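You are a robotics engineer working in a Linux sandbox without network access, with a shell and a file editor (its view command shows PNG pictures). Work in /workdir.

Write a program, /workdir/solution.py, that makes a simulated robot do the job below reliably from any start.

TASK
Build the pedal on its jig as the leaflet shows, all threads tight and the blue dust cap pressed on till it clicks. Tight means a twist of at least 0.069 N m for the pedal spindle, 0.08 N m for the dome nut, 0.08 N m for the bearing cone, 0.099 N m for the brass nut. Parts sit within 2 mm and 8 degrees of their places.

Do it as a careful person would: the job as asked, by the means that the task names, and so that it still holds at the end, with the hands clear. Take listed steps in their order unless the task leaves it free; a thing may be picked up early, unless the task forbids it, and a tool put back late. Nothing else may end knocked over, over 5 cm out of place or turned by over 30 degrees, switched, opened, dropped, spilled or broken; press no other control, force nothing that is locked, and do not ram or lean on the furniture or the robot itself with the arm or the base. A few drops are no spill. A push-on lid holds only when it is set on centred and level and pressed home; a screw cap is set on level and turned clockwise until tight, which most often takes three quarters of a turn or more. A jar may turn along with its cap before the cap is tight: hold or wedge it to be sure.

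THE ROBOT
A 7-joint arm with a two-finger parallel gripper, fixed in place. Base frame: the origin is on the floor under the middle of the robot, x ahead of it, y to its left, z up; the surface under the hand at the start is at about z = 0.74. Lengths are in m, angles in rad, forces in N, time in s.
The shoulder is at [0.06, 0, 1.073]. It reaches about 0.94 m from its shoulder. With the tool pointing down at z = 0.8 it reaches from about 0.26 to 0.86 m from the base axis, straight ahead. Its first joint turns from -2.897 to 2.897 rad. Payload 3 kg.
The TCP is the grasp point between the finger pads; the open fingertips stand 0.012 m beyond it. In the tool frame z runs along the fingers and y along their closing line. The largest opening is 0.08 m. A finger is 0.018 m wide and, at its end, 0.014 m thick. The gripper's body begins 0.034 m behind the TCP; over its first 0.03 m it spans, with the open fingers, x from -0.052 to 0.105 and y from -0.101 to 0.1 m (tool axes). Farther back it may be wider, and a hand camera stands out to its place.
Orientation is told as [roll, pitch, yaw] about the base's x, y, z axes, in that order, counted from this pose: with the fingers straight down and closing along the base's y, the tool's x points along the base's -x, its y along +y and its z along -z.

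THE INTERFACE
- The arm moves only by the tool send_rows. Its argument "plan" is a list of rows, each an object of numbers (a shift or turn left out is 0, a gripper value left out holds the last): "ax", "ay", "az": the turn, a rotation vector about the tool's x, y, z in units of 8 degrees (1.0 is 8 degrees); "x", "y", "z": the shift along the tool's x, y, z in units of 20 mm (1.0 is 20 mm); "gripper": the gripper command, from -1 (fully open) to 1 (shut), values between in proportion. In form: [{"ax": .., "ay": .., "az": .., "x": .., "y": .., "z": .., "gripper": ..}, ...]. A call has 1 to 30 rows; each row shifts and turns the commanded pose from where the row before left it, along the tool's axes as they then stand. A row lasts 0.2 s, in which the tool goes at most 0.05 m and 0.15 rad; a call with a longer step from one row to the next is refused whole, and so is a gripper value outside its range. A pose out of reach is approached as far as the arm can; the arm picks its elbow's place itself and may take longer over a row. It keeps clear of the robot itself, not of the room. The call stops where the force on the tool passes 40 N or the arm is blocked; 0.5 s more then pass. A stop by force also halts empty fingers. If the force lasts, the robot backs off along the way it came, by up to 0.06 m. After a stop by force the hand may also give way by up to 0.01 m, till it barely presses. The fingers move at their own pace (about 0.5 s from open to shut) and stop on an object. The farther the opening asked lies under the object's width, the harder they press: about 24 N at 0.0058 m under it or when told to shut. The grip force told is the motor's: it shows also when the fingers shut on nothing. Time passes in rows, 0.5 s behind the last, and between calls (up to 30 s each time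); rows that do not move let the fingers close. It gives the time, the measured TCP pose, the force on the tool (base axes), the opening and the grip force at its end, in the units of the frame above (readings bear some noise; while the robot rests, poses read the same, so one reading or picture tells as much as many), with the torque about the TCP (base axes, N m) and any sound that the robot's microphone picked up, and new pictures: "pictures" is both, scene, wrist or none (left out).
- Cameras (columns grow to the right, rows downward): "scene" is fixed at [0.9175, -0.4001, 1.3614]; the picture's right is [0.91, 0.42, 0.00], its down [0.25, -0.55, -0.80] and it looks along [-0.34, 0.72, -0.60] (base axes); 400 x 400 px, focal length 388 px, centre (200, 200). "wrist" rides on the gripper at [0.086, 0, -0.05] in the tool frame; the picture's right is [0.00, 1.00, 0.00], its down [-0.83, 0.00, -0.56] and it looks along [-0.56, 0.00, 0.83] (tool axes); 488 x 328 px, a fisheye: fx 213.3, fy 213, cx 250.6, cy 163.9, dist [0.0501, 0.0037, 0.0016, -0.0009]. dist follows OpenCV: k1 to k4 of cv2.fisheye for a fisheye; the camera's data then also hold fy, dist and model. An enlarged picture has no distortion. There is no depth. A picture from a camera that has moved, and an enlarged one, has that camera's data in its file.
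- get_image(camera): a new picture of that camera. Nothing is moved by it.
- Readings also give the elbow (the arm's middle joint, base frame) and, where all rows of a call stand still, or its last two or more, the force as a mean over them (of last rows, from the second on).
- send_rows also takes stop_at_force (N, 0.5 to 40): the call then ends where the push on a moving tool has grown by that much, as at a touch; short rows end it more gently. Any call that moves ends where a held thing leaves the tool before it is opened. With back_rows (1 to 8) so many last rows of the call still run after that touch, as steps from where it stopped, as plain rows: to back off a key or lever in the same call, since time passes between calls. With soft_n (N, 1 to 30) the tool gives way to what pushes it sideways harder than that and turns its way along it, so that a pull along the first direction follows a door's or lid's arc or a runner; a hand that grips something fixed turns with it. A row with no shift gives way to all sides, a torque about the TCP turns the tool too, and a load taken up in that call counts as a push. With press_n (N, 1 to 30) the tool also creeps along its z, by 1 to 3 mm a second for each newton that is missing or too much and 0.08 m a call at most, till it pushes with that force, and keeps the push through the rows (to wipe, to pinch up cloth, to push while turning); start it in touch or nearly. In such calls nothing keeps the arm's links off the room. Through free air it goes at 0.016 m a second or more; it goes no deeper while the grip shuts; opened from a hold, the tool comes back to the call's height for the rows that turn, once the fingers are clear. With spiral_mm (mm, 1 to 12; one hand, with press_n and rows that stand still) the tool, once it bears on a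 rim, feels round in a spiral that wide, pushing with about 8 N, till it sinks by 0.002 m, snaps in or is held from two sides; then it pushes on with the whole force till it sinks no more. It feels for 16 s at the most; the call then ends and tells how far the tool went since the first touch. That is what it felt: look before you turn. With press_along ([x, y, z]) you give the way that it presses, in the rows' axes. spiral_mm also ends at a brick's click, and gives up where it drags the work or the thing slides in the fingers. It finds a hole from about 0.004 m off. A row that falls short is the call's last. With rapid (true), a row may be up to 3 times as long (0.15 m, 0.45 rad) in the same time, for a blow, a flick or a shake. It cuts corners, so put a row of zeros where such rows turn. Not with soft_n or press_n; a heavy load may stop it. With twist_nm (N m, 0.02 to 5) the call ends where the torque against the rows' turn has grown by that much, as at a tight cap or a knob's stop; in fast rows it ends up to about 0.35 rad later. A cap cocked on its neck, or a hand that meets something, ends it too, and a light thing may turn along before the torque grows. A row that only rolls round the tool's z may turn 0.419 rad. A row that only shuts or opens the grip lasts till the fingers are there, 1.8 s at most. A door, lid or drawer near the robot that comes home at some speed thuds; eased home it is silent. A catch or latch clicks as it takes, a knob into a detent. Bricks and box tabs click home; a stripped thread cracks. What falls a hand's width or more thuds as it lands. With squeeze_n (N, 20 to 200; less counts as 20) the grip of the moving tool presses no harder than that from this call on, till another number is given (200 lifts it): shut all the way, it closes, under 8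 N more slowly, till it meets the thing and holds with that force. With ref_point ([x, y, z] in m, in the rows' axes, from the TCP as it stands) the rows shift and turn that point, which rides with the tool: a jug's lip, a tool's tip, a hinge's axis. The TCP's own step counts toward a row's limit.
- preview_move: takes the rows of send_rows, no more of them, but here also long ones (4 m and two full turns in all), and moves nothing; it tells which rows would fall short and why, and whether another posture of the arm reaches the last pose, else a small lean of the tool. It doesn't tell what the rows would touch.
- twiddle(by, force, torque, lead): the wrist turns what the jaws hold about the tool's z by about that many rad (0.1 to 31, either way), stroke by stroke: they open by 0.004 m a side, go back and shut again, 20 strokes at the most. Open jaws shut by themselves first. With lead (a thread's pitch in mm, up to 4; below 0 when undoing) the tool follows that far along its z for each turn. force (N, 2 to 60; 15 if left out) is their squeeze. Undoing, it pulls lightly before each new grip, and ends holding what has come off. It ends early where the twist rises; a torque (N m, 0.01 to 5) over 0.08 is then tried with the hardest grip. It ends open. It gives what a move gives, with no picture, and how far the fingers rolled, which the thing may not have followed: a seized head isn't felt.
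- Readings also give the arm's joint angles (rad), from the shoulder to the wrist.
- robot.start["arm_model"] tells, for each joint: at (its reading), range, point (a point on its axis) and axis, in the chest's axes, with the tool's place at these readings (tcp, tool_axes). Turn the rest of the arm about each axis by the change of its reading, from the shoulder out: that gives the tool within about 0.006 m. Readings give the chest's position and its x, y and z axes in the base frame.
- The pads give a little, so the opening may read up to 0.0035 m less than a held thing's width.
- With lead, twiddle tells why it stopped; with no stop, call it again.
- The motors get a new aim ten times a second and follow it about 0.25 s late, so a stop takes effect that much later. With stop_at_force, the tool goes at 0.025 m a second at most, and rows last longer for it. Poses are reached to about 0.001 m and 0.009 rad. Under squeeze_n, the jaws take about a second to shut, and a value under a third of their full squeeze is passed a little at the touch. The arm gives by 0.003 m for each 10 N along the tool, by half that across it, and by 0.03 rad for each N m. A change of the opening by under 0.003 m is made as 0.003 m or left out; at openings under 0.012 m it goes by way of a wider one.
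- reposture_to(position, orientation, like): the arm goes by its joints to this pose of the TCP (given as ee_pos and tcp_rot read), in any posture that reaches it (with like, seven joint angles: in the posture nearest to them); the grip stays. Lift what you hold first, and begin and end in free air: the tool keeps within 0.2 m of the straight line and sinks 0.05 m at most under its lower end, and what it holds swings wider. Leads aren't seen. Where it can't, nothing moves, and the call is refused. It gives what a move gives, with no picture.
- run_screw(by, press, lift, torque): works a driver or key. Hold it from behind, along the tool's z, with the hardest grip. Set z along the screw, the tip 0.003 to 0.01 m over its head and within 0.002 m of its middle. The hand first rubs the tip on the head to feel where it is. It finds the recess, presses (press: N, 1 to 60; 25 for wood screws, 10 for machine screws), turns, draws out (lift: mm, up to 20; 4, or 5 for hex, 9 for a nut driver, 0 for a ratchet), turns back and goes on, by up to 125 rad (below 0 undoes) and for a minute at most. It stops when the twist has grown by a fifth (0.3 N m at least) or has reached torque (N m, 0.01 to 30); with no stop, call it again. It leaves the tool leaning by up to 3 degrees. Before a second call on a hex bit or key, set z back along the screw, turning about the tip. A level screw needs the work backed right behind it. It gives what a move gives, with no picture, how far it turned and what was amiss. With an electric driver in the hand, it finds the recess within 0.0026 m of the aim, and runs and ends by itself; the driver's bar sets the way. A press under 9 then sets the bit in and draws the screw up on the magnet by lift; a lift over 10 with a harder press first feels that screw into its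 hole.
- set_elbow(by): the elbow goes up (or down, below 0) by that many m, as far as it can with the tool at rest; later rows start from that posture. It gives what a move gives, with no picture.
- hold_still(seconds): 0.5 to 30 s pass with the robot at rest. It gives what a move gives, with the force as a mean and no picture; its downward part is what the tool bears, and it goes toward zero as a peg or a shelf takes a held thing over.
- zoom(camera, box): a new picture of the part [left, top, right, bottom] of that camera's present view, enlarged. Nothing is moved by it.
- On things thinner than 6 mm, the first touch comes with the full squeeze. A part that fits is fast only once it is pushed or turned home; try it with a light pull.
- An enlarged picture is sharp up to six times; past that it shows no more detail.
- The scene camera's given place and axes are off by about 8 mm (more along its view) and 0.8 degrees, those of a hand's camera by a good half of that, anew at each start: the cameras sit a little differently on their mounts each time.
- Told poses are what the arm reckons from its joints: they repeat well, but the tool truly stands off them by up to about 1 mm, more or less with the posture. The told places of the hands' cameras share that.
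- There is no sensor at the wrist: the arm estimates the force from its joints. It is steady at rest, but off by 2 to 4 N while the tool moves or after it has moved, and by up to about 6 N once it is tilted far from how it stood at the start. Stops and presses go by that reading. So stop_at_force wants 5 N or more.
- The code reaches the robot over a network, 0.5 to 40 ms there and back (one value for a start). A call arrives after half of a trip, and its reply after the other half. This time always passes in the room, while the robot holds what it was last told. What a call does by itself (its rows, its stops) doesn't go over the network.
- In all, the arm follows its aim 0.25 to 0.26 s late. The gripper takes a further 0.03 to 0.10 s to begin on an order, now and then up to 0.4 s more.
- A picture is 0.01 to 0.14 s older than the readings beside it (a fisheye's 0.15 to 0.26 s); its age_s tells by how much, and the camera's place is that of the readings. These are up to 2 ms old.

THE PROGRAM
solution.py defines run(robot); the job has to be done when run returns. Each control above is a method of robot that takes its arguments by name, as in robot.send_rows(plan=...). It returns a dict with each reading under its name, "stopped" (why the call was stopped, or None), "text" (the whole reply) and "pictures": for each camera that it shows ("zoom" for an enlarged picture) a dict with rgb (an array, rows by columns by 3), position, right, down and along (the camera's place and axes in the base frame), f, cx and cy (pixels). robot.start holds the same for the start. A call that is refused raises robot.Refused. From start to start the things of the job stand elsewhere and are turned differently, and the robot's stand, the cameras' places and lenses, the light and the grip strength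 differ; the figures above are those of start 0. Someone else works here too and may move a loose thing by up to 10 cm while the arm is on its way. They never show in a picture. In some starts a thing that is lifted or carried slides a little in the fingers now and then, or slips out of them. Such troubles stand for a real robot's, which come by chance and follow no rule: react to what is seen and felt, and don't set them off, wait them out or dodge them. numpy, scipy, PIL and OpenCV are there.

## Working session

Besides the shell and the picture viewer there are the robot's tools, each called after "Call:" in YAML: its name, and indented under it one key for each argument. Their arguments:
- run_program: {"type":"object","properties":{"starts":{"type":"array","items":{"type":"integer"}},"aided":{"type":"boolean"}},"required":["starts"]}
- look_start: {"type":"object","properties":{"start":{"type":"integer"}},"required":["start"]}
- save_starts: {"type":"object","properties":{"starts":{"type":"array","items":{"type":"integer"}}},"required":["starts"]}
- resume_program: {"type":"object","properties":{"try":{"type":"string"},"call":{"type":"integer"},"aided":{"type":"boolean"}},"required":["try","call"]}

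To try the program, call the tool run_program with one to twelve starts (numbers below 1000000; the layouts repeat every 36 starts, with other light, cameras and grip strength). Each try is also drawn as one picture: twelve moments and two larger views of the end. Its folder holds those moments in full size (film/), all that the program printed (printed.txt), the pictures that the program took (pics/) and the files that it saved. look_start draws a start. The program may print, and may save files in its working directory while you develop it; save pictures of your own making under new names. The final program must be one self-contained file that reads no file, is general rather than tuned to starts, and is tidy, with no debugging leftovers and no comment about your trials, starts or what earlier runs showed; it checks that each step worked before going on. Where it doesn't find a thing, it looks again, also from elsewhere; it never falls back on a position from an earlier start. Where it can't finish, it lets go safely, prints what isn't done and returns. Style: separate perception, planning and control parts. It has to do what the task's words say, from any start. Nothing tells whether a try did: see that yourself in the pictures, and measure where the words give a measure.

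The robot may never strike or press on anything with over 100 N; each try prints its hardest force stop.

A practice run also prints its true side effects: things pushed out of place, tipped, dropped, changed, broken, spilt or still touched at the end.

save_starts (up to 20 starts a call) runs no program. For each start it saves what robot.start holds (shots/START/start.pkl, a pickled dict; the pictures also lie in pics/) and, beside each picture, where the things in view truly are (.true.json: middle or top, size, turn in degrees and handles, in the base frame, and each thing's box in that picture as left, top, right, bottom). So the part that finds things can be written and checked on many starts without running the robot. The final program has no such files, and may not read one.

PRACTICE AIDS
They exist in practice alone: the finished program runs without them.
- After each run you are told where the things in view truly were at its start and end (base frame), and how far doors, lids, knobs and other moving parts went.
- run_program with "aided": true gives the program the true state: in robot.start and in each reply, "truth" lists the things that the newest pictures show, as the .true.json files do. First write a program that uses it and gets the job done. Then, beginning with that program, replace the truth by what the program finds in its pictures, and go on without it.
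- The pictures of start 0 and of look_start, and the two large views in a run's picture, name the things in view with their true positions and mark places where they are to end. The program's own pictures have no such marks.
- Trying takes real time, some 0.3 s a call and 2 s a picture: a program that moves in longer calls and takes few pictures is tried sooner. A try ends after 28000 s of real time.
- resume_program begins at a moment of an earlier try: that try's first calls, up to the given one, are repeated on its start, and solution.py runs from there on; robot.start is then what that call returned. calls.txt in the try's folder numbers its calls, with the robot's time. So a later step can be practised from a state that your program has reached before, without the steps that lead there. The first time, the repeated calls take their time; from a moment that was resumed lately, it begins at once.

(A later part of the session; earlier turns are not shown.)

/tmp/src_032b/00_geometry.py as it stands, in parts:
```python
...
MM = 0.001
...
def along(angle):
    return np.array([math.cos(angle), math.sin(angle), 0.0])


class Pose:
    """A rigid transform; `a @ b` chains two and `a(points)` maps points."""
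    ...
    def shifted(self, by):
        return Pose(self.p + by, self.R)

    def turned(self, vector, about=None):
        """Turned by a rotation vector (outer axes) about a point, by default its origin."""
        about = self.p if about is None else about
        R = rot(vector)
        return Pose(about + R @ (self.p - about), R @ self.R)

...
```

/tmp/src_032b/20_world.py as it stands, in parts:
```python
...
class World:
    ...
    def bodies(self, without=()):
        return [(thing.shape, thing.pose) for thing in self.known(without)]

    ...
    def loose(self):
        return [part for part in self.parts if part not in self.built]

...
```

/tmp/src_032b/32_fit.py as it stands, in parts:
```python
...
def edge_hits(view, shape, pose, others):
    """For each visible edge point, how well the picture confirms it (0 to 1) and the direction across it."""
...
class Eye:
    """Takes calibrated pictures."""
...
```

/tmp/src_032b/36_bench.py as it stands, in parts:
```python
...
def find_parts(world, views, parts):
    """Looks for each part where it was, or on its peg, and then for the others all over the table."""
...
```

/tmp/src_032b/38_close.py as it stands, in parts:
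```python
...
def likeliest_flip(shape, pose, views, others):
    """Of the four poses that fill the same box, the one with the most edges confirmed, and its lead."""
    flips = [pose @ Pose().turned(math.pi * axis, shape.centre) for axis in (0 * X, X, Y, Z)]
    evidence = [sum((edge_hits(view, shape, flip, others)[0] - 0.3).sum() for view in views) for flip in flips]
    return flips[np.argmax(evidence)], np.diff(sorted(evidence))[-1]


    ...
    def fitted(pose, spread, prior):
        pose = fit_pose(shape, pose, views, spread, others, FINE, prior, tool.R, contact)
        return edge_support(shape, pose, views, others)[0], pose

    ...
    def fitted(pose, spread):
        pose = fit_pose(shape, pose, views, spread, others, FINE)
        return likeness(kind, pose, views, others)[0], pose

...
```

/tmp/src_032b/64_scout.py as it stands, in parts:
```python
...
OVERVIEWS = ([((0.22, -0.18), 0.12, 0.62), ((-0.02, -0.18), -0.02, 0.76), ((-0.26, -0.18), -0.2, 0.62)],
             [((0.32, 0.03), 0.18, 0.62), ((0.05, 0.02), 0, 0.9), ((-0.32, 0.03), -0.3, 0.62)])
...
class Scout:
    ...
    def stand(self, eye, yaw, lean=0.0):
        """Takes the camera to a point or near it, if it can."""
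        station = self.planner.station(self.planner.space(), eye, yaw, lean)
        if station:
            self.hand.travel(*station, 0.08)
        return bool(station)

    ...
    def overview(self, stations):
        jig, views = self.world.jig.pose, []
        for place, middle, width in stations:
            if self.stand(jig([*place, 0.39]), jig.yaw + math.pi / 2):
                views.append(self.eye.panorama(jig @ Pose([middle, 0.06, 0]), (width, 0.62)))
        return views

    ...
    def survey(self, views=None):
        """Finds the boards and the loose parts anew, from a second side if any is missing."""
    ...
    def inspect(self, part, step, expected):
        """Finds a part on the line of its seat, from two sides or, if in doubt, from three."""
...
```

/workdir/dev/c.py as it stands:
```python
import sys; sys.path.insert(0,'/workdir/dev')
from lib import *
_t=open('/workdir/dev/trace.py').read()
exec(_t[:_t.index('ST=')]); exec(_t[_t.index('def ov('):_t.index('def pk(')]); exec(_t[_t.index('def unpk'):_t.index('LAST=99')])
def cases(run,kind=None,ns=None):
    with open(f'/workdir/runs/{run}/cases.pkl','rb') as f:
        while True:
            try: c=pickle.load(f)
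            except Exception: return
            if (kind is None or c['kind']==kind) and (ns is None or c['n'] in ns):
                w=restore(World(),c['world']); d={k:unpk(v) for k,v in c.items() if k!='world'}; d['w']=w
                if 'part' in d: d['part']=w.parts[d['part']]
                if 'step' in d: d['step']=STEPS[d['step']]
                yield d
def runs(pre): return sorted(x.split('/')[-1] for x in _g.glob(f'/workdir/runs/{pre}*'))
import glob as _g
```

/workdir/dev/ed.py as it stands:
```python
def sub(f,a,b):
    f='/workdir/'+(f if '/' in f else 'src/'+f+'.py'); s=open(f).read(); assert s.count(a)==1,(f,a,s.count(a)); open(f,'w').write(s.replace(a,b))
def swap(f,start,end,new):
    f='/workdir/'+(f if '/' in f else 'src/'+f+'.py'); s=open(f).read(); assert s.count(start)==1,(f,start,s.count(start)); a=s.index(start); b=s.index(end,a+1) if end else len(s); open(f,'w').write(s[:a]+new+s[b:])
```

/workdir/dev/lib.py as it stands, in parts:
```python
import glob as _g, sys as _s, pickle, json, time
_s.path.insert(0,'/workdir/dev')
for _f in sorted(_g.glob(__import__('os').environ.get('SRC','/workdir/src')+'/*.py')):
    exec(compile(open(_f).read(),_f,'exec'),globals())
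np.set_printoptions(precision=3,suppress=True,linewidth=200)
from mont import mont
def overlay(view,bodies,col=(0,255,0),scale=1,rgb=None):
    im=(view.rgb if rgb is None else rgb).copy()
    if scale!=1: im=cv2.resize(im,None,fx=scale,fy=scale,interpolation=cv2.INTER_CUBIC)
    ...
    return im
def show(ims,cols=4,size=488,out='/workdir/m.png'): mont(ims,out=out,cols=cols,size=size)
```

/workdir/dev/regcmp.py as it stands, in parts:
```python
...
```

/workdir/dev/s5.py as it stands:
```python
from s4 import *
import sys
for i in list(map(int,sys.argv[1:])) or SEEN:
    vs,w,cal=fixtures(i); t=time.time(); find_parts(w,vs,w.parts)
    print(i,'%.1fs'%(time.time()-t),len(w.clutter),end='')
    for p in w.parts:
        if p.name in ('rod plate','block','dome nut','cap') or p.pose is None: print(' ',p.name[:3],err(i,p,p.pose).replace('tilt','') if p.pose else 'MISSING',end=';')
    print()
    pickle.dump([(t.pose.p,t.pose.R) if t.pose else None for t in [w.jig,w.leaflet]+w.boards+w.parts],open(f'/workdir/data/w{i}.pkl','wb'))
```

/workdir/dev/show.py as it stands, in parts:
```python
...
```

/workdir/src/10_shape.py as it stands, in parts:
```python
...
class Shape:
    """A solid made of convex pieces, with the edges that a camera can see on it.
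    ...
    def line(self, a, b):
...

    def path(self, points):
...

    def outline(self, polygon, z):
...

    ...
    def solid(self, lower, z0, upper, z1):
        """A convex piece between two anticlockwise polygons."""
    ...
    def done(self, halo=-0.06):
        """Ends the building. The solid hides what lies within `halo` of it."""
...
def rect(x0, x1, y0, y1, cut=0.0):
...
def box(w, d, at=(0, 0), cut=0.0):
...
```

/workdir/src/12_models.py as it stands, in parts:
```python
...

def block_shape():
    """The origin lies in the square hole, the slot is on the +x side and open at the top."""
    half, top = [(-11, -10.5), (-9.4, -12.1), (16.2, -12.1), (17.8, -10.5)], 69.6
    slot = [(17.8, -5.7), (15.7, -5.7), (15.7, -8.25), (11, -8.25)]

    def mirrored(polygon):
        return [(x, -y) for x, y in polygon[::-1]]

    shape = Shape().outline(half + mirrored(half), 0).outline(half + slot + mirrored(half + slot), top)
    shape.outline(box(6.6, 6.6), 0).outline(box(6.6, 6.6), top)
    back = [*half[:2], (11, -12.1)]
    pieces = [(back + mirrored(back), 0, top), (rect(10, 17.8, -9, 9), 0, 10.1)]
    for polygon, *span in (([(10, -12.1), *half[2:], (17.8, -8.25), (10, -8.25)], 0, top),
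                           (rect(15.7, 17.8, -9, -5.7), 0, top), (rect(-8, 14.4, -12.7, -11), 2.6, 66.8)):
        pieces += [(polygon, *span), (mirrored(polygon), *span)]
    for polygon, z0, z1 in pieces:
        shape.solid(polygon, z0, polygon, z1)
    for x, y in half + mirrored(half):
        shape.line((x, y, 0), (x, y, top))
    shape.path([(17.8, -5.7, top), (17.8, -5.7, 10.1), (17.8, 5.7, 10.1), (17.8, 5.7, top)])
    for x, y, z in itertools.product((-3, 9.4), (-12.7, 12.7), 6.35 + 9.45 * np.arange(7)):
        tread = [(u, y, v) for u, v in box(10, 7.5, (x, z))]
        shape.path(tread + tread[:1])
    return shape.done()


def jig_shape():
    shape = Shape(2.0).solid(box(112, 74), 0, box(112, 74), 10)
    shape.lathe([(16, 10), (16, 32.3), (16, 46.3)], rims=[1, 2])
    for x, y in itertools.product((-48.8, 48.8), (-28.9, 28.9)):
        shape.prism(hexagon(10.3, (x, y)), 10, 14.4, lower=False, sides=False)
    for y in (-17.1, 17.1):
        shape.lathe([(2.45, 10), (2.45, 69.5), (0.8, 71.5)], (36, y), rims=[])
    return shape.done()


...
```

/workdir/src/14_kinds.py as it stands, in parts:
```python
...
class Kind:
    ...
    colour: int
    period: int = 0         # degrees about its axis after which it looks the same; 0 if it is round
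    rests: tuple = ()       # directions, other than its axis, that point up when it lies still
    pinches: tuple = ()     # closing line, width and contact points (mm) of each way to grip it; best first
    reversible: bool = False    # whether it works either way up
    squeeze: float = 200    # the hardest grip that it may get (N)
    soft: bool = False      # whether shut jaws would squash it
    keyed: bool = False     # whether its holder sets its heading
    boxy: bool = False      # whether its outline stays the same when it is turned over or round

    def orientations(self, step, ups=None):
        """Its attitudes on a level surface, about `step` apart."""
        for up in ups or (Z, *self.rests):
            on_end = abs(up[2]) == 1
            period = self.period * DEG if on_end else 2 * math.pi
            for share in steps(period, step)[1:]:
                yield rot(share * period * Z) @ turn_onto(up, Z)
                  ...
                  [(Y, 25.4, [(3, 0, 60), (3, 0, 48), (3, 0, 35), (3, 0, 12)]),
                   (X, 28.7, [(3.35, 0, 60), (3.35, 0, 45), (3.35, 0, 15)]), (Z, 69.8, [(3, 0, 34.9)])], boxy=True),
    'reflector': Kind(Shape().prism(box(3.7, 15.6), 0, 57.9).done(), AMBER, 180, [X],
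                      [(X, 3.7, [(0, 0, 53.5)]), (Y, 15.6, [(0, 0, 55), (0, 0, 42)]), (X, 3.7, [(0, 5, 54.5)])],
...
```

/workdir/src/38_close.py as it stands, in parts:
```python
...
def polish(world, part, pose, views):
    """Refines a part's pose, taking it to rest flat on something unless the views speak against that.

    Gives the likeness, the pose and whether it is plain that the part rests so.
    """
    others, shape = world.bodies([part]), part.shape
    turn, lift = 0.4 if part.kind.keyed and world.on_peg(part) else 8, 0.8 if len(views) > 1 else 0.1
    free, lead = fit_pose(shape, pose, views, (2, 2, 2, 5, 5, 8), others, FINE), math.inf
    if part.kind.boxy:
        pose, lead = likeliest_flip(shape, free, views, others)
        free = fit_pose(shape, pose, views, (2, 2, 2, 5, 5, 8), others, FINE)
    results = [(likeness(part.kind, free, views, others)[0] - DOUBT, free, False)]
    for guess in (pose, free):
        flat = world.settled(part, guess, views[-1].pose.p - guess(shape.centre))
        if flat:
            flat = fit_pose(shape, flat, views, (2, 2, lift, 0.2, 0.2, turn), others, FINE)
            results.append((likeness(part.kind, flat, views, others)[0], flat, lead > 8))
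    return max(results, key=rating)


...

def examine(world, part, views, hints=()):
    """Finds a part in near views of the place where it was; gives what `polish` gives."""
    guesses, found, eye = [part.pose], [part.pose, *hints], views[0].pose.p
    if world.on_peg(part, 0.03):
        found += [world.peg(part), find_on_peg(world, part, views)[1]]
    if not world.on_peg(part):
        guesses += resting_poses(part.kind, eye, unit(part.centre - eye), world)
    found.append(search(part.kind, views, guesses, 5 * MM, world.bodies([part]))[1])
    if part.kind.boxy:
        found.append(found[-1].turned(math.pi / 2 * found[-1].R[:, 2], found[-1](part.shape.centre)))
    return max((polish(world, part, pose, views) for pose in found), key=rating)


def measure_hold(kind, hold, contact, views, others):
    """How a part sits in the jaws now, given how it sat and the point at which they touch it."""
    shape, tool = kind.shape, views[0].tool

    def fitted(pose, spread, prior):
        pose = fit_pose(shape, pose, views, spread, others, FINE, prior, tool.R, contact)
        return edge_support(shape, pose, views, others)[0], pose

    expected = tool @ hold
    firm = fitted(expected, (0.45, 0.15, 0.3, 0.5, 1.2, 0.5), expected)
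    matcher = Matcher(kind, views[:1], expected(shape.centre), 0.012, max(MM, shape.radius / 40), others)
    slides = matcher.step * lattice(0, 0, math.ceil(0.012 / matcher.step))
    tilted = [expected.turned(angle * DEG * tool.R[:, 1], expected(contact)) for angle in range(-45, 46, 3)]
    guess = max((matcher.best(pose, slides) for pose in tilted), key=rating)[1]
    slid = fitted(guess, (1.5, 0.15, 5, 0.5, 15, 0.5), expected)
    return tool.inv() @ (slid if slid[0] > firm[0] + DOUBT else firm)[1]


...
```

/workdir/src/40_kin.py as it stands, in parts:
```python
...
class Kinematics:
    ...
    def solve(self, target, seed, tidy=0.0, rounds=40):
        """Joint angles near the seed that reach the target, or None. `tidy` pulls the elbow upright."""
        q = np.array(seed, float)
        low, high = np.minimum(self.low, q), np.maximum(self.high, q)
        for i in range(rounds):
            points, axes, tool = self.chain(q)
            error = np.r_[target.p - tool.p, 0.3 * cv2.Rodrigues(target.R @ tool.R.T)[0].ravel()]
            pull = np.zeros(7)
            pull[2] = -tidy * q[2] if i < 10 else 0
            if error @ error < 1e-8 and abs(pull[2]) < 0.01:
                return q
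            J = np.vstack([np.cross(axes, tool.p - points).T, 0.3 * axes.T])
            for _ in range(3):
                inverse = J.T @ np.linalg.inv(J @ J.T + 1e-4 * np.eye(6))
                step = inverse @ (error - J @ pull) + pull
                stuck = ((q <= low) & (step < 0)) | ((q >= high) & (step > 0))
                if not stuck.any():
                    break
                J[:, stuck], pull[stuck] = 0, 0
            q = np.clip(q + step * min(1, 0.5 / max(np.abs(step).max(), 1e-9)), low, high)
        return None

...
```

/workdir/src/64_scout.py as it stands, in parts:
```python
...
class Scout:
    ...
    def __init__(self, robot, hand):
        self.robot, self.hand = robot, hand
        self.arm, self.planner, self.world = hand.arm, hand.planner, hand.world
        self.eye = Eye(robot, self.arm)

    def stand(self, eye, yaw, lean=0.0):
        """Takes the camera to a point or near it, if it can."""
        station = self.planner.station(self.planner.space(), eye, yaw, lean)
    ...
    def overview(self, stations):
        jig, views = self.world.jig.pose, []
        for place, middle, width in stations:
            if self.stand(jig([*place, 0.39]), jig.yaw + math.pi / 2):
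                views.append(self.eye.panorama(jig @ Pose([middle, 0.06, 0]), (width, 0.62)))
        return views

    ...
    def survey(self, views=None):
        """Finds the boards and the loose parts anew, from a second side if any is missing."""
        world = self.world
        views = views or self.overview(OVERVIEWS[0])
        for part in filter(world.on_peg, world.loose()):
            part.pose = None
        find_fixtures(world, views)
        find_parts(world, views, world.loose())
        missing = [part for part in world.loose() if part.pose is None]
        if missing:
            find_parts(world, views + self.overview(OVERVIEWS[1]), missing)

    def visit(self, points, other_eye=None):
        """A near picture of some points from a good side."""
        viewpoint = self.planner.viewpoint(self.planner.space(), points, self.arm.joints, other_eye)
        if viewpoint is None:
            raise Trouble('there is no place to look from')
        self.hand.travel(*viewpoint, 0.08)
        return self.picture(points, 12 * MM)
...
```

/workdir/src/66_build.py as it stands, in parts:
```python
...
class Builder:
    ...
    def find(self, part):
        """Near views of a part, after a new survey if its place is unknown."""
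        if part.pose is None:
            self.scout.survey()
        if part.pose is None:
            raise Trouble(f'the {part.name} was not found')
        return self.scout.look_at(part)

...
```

```bash
cd /workdir/dev && grep -n "boxy\|likeliest_flip" ../src/*.py; python - <<'EOF'
from ed import *
swap('12_models','def block_shape','def jig_shape','''def block_shape(marks_only=False):
    """The origin lies in the square hole, the slot is on the +x side and open at the top.

    Its marks are the edges that tell its sides and ends apart.
    """
    half, top = [(-11, -10.5), (-9.4, -12.1), (16.2, -12.1), (17.8, -10.5)], 69.6
    slot = [(17.8, -5.7), (15.7, -5.7), (15.7, -8.25), (11, -8.25)]

    def mirrored(polygon):
        return [(x, -y) for x, y in polygon[::-1]]

    shape, back = Shape(), [*half[:2], (11, -12.1)]
    pieces = [(back + mirrored(back), 0, top), (rect(10, 17.8, -9, 9), 0, 10.1)]
    for polygon, *span in (([(10, -12.1), *half[2:], (17.8, -8.25), (10, -8.25)], 0, top),
                           (rect(15.7, 17.8, -9, -5.7), 0, top), (rect(-8, 14.4, -12.7, -11), 2.6, 66.8)):
        pieces += [(polygon, *span), (mirrored(polygon), *span)]
    for polygon, z0, z1 in pieces:
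        shape.solid(polygon, z0, polygon, z1)
    shape.outline(box(6.6, 6.6), 0).outline(box(6.6, 6.6), top).path([(*q, top) for q in slot + mirrored(slot)])
    shape.path([(17.8, -5.7, top), (17.8, -5.7, 10.1), (17.8, 5.7, 10.1), (17.8, 5.7, top)])
    for x, z in ((17.8, 0), (-11, 0), (-11, top)):
        shape.line((x, -5.7, z), (x, 5.7, z))
    if not marks_only:
        for side, z in itertools.product((1, -1), (0, top)):
            shape.path([(x, side * y, z) for x, y in [(-11, -5.7), *half, slot[0]]])
        for x, y in half + mirrored(half):
            shape.line((x, y, 0), (x, y, top))
        for x, y, z in itertools.product((-3, 9.4), (-12.7, 12.7), 6.35 + 9.45 * np.arange(7)):
            tread = [(u, y, v) for u, v in box(10, 7.5, (x, z))]
            shape.path(tread + tread[:1])
    return shape.done()


''')
sub('14_kinds',"    boxy: bool = False      # whether its outline stays the same when it is turned over or round","    marks: Shape = None     # of a part whose outline stays the same when it is turned over: what does change")
sub('14_kinds',"(Z, 69.8, [(3, 0, 34.9)])], boxy=True),","(Z, 69.8, [(3, 0, 34.9)])],\n                  marks=block_shape(marks_only=True)),")
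sub('38_close',"""    if part.kind.boxy:
        pose, lead = likeliest_flip(shape, free, views, others)""","""    if part.kind.marks:
        pose, lead = likeliest_flip(part.kind.marks, free, views, others)""")
sub('38_close',"    if part.kind.boxy:\n        found","    if part.kind.marks:\n        found")
sub('38_close',"""    slid = fitted(guess, (1.5, 0.15, 5, 0.5, 15, 0.5), expected)
""","""    slid = max((fitted(guess.shifted(slide * MM * tool.R[:, 2]), (1.5, 0.15, 5, 0.5, 15, 0.5), expected)
                for slide in (-2.5, 0, 2.5)), key=rating)
""")
EOF
cat > q18.py <<'EOF'
from c import *
reg=pickle.load(open('/tmp/reg_new2.pkl','rb'))
for r in runs('032'):
  for c in cases(r):
    if c['kind'] in('examine',) and c['part'].name=='block':
        d=reg[r,c['n']]; w,part=c['w'],c['part']; p=Pose(d['p'],d['R']); o=w.bodies([part]); m=part.kind.marks
        if d['s']<0.3: continue
        flips=[p@Pose().turned(math.pi*a,m.centre) for a in (0*X,X,Y,Z)]
        H=[[edge_hits(v,m,f,o)[0] for v in c['views']] for f in flips]
        print(r[9:],c['n'],d['txt'],np.round(p.R[2]).astype(int),*['['+' '.join('%d/%d'%(h.sum(),len(h)) for h in hh)+']' for hh in H],[round(sum((h-0.3).sum() for h in hh)) for hh in H])
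EOF
python q18.py
```

```text
../src/14_kinds.py:18:    boxy: bool = False      # whether its outline stays the same when it is turned over or round
../src/14_kinds.py:58:                   (X, 28.7, [(3.35, 0, 60), (3.35, 0, 45), (3.35, 0, 15)]), (Z, 69.8, [(3, 0, 34.9)])], boxy=True),
../src/38_close.py:15:    if part.kind.boxy:
../src/38_close.py:16:        pose, lead = likeliest_flip(shape, free, views, others)
../src/38_close.py:27:def likeliest_flip(shape, pose, views, others):
../src/38_close.py:42:    if part.kind.boxy:
42 53 (99.7 -124.4 10.0 y-120.6 t0.2) [0 0 1] [122/149] [84/132] [21/44] [19/65] [78, 45, 9, 0]
42 58 (-16.4 86.4 -0.1 y167.5 t0.2) [0 0 1] [56/62] [30/36] [16/36] [12/63] [37, 20, 6, -7]
44 61 (81.8 -188.2 -0.0 y112.3 t0.1) [0 0 1] [55/66] [34/44] [25/134] [31/149] [36, 21, -15, -13]
44 62 (81.8 -188.4 -0.4 y112.3 t0.1) [0 0 1] [52/66 131/149] [29/44 99/133] [25/134 22/44] [28/149 19/66] [119, 76, -5, -17]
44 67 (20.4 -132.7 0.0 y108.1 t0.1) [0 0 1] [45/65] [22/44] [25/134] [27/149] [26, 9, -15, -17]
45 2 (99.2 -162.7 12.7 y-3.9 t90.0) [0 1 0] [42/44] [40/62] [61/149] [55/131] [30, 22, 17, 17]
45 3 (99.3 -162.6 12.5 y-3.9 t90.0) [0 1 0] [40/44 6/16] [40/62 6/16] [61/149 29/103] [53/131 41/106] [29, 23, 16, 23]
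45 5 (99.1 -162.3 12.8 y-3.9 t89.9) [0 1 0] [61/65] [37/44] [29/127] [33/149] [42, 25, -8, -12]
45 6 (99.1 -162.7 13.0 y-3.9 t90.2) [0 1 0] [46/65 29/44] [29/44 31/64] [27/126 51/149] [32/149 42/128] [43, 29, -3, -8]
45 47 (-115.6 167.7 10.9 y173.0 t90.0) [1 0 0] [111/149] [88/134] [27/44] [31/62] [67, 48, 15, 13]
45 48 (-115.8 167.7 10.9 y-143.6 t90.0) [1 0 0] [115/149] [88/134] [25/44] [28/62] [71, 48, 12, 10]
45 51 (-65.2 -141.1 11.0 y-135.0 t90.0) [1 0 0] [119/149] [86/134] [27/44] [29/62] [75, 47, 14, 11]
45 54 (-99.9 -140.6 0.0 y88.3 t0.1) [0 0 1] [131/149] [99/133] [24/44] [21/66] [86, 59, 11, 1]
45 55 (-100.0 -140.3 0.0 y88.2 t0.1) [0 0 1] [132/149] [98/133] [25/44] [22/66] [87, 58, 12, 2]
45 60 (-14.3 -131.4 0.1 y22.9 t0.1) [0 0 1] [56/65] [32/44] [30/134] [32/149] [37, 19, -9, -13]
52 39 (312.8 -61.6 0.2 y141.4 t0.1) [0 0 1] [121/149] [79/133] [20/44] [18/65] [77, 40, 7, -1]
52 44 (207.1 -173.2 0.2 y-85.5 t0.1) [0 0 1] [118/149] [77/134] [20/44] [17/65] [74, 37, 8, -2]
73 2 (-45.2 -67.7 17.7 y15.6 t90.0) [-1  0  0] [38/44] [41/62] [48/149] [46/132] [26, 23, 4, 7]
73 3 (-45.0 -67.6 17.1 y-145.3 t90.0) [-1  0  0] [35/44 32/62] [41/62 18/44] [53/149 46/133] [41/132 54/149] [36, 29, 15, 12]
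73 6 (-147.4 -179.5 -0.1 y-3.0 t0.1) [0 0 1] [115/149] [89/134] [27/44] [26/65] [71, 50, 14, 7]
73 35 (-1.1 -182.9 -0.0 y15.3 t0.0) [0 0 1] [58/65] [37/44] [53/134] [59/149] [39, 24, 13, 15]
73 40 (-147.4 -179.3 -0.1 y-2.9 t0.1) [0 0 1] [117/149] [89/134] [24/44] [25/65] [72, 50, 12, 6]
75 35 (91.0 -104.4 10.0 y-75.8 t0.1) [0 0 1] [53/59] [28/37] [47/124] [47/142] [35, 17, 10, 5]
75 36 (91.0 -104.0 9.9 y-76.0 t0.1) [0 0 1] [51/59 115/141] [26/37 95/124] [47/124 21/36] [47/142 25/60] [106, 73, 21, 13]
75 41 (283.3 -169.9 0.1 y-104.6 t0.1) [0 0 1] [125/149] [97/134] [30/44] [33/65] [80, 57, 17, 14]
77 9 (158.0 -160.4 12.7 y-164.0 t89.9) [ 0 -1  0] [27/30] [35/38] [47/130] [28/114] [19, 25, 8, -5]
77 10 (158.2 -160.0 13.0 y-164.0 t89.8) [ 0 -1  0] [10/16 58/65] [13/22 35/44] [22/112 21/128] [11/101 21/149] [45, 30, -28, -42]
77 12 (158.8 -159.9 12.7 y-164.0 t90.0) [ 0 -1  0] [123/149] [82/132] [28/44] [30/62] [79, 43, 15, 12]
77 15 (-362.7 -122.2 -0.1 y21.7 t0.1) [0 0 1] [58/65] [34/44] [18/134] [18/149] [39, 21, -22, -27]
77 16 (-362.7 -122.2 -0.3 y21.8 t0.1) [0 0 1] [57/65 114/149] [33/44 87/133] [18/134 20/44] [16/149 15/65] [108, 68, -15, -32]
77 63 (-21.7 -110.2 -0.1 y48.0 t0.1) [0 0 1] [57/66] [34/44] [21/133] [20/149] [37, 22, -19, -24]
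77 64 (-21.9 -110.3 -0.1 y48.5 t0.1) [0 0 1] [55/66 115/149] [30/44 90/133] [21/133 15/44] [18/149 9/67] [107, 68, -17, -37]
77 69 (-363.2 -122.2 -0.1 y21.9 t0.1) [0 0 1] [109/149] [80/133] [21/44] [16/65] [65, 41, 9, -3]
79 2 (159.5 256.6 -0.1 y115.3 t0.1) [0 0 1] [139/149] [102/130] [23/44] [18/65] [94, 64, 10, -1]
79 5 (-56.9 -100.0 0.0 y153.0 t0.1) [0 0 1] [57/65] [33/44] [21/134] [20/149] [38, 20, -18, -24]
79 43 (44.7 -128.7 0.0 y53.2 t0.1) [0 0 1] [126/149] [88/134] [21/44] [16/65] [81, 48, 9, -3]
79 48 (-56.9 -99.9 -0.0 y152.2 t0.1) [0 0 1] [60/65] [37/44] [26/134] [26/149] [41, 24, -14, -18]
84 2 (5.3 101.5 -0.0 y-0.3 t0.1) [0 0 1] [58/65] [34/44] [25/133] [24/149] [39, 22, -14, -20]
84 5 (-3.4 -140.9 -0.0 y-2.5 t0.1) [0 0 1] [57/65] [37/44] [26/133] [25/149] [38, 24, -14, -20]
84 48 (64.2 -64.8 -0.1 y-88.0 t0.2) [0 0 1] [127/149] [85/133] [20/44] [15/66] [83, 46, 7, -4]
84 55 (-4.3 -140.7 -0.0 y-2.6 t0.1) [0 0 1] [117/149] [82/134] [19/44] [15/65] [73, 42, 6, -4]
86 2 (-38.9 98.0 -0.0 y24.5 t0.1) [0 0 1] [58/65] [33/44] [17/134] [17/149] [39, 21, -22, -27]
86 3 (-38.9 98.1 -0.0 y24.4 t0.1) [0 0 1] [60/65 104/149] [35/44 76/133] [17/134 16/44] [17/149 12/65] [101, 59, -20, -34]
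86 6 (-60.4 -116.6 -0.0 y-77.8 t0.1) [0 0 1] [118/149] [77/133] [21/44] [18/65] [73, 38, 8, -1]
86 38 (293.1 -184.3 0.1 y-13.8 t0.1) [0 0 1] [57/65] [33/44] [20/134] [18/149] [38, 20, -20, -26]
86 39 (293.0 -183.9 0.1 y-13.6 t0.1) [0 0 1] [56/65 123/149] [32/44 109/124] [20/134 22/44] [17/149 18/71] [116, 92, -11, -31]
86 44 (-60.6 -116.3 -0.0 y-77.8 t0.1) [0 0 1] [116/149] [76/133] [22/44] [17/65] [72, 37, 9, -2]
91 33 (64.2 -71.5 -0.0 y9.2 t0.2) [0 0 1] [143/149] [104/127] [22/44] [16/69] [99, 67, 9, -4]
91 38 (-61.7 132.4 0.0 y-96.8 t0.1) [0 0 1] [54/65] [32/44] [19/134] [15/149] [35, 19, -21, -29]
91 39 (-61.8 132.0 -0.1 y-97.0 t0.1) [0 0 1] [50/65 48/68] [32/44 25/44] [18/134 14/128] [19/149 18/149] [59, 32, -46, -51]
```

```bash
cd /workdir/dev && python - <<'EOF'
from ed import *
swap('38_close','def likeliest_flip','def examine','''def likeliest_flip(marks, pose, views, others):
    """Of the four poses that fill the same box, the one whose marks are best confirmed, and its lead."""
    flips = [pose @ Pose().turned(math.pi * axis, marks.centre) for axis in (0 * X, X, Y, Z)]
    evidence = [sum((edge_hits(view, marks, flip, others)[0] - 0.45).sum() for view in views) for flip in flips]
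    return flips[np.argmax(evidence)], np.diff(sorted(evidence))[-1]


''')
sub('64_scout',"""        self.eye = Eye(robot, self.arm)
""","""        self.eye = Eye(robot, self.arm)
        self.overviews = 0
        self.missing = []       # the parts that the last survey did not find
""")
sub('64_scout',"""        jig, views = self.world.jig.pose, []
        for place, middle, width in stations:
            if self.stand(jig([*place, 0.39]), jig.yaw + math.pi / 2):
""","""        \"\"\"Pictures of the whole bench, each time from slightly different places.\"\"\"
        jig, views, aside = self.world.jig.pose, [], min(self.overviews, 1) * 0.05 * along(2.4 * self.overviews)
        self.overviews += 1
        for place, middle, width in stations:
            if self.stand(jig([*place, 0.39]) + aside, jig.yaw + math.pi / 2):
""")
sub('64_scout',"""            find_parts(world, views + self.overview(OVERVIEWS[1]), missing)
""","""            find_parts(world, views + self.overview(OVERVIEWS[1]), missing)
        self.missing = [part for part in missing if part.pose is None]

    def account(self):
        \"\"\"Surveys the bench if a part has gone astray since the last survey.\"\"\"
        if any(part.pose is None and part not in self.missing for part in self.world.loose()):
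            self.survey()
""")
sub('66_build',"""        for _ in range(3):
            if not [part""","""        self.scout.account()
        for _ in range(3):
            if not [part""")
sub('66_build',"""        if part.pose is None:
            self.scout.inspect(part, step, step.seat)
""","""        if part.pose is None:
            self.scout.inspect(part, step, step.seat)
        self.scout.account()
""")
EOF
export OMP_NUM_THREADS=1; (python reg.py new3 032 block examine,hold & timeout 500 python s5.py > /tmp/s5.txt 2>&1; wait); python regcmp.py new2 new3; tail -40 /tmp/s5.txt | cut -c1-250
```

```text
42 60 hold block 2 0.76 0.87 True True (-29.4 -1.3 152.7 y-178.9 t0.0) (-29.3 -1.3 150.8 y-179.3 t0.2)
45 9 examine block 1 0.19 0.18 False True (-71.5 125.2 12.7 y-164.5 t90.0) (-76.5 133.7 17.8 y-65.6 t90.0)
45 10 examine block 2 0.11 0.11 False False (-62.5 107.9 0.1 y122.6 t0.0) (-41.7 124.6 -0.4 y130.5 t0.0)
45 11 examine block 3 0.13 0.09 False False (-86.6 128.7 13.0 y-179.8 t90.0) (-74.8 125.4 69.3 y81.3 t180.0)
77 9 examine block 1 0.72 0.66 False True (158.0 -160.4 12.7 y-164.0 t89.9) (177.2 -227.3 12.7 y-164.1 t90.0)
79 50 hold block 2 0.72 0.82 True True (-28.3 1.6 151.4 y179.0 t2.4) (-29.2 1.5 153.6 y179.0 t1.3)
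79 52 hold block 2 0.71 0.82 True True (-28.4 1.9 150.6 y179.2 t1.9) (-28.7 1.9 153.4 y179.2 t1.8)
('examine', 'block') 53 mean 0.76 0.76 min 0.11 0.09 d0.01 flat 0.62 0.89 t 1.1 1.1
('hold', 'block') 36 mean 0.74 0.75 min 0.48 0.54 d0.04 flat 1.00 1.00 t 0.2 0.4
0 16.9s 1  rod [0 1 0]  0/0;  cap [ 0  1 -2]  1/0;  blo [ 0  0 -1]  179/0;  blo [ 0  1 -3]  0/0;  dom [ 0  0 -1]  3/0;  dom [-185  323   -1]  3/0;
1 6.6s 1  rod [1 1 0]  0/0;  cap none;  blo [1 0 0]  90/90;  blo [ 0  0 -1]  0/0;  dom [1 1 0]  4/0;  dom [1 0 0]  1/0;
3 11.4s 1  rod [0 0 1]  0/0;  cap [ 1  0 -1]  0/0;  blo [ 0  0 -1]  0/0;  blo [0 0 0]  0/0;  dom none;  dom none;
4 9.2s 1  rod [-1  1  0]  4/4;  cap [-1  2 -1]  1/0;  blo [ 0  1 -1]  0/0;  blo [ 0  1 -1]  0/0;  dom none;  dom none;
5 6.9s 1  rod [0 2 0]  100/100;  cap [ 0  2 -1]  90/90;  blo [ 0  2 -1]  0/0;  blo [0 1 0]  88/90;  dom none;  dom none;
6 7.8s 1  rod [0 0 1]  5/6;  cap [ 0  1 -1]  179/180;  blo [ 0  1 -1]  0/0;  blo [-1  0  0]  0/0;  dom [39 77 -1]  3/0;  dom [ 0  0 -1]  4/0;
7 12.0s 0  rod [-5  1  4]  7/7;  cap none;  blo [ 0 -1 -1]  0/0;  blo [ 0 -2 -2]  1/0;  dom [0 0 0]  7/0;  dom [-1 -1  0]  6/0;
8 7.2s 1  rod [0 1 0]  100/100;  cap [-1  1  1]  175/180;  blo [ 0  1 -1]  0/0;  blo [ 0  1 -1]  0/0;  dom none;  dom none;
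9 12.6s 1  rod [1 0 0]  0/0;  cap none;  blo [ 0  0 -1]  0/0;  blo [ 0  0 -1]  90/90;  dom [0 1 0]  6/0;  dom [ 0  0 -1]  2/0;
10 7.3s 1  rod [0 0 0]  93/93;  cap none;  blo [ 0  1 -1]  0/0;  blo [ 0  1 -1]  0/0;  dom [0 1 1]  4/0;  dom [ 0  0 -1]  6/0;
11 7.1s 1  rod [1 1 0]  0/0;  cap [ 0  0 -1]  22/23;  blo [ 1  0 -2]  0/0;  blo [ 0  1 -1]  0/0;  dom none;  dom none;
13 7.4s 1  rod [0 0 0]  0/0;  cap [ 1  0 -1]  0/0;  blo [ 0  0 -1]  179/0;  blo [1 0 1]  89/90;  dom [ 1  0 -1]  7/0;  dom [-148  163    4]  1/0;
```

```bash
cd /workdir/dev && python - <<'EOF'
from ed import *
sub('38_close',"lead > 8)","lead > 11)")
EOF
cat mk.sh; ./mk.sh ''; cd ..; python -c "import solution"
```

```text
#!/bin/bash
# usage: mk.sh 'python line' -> dev solution.py (src + tracing)
cd /workdir
( cat src/*.py; echo; echo "import os,pickle,time,json"; echo "np.set_printoptions(precision=3,suppress=True,linewidth=200)"; sed -n '4,6p' dev/x.py; echo 'N=[0]; T0=time.time(); cv2.setNumThreads(1)'; cat dev/trace.py; echo "$1" ) > solution.py
python3 -m py_compile solution.py && python3 -m pyflakes solution.py 2>/dev/null | head
```

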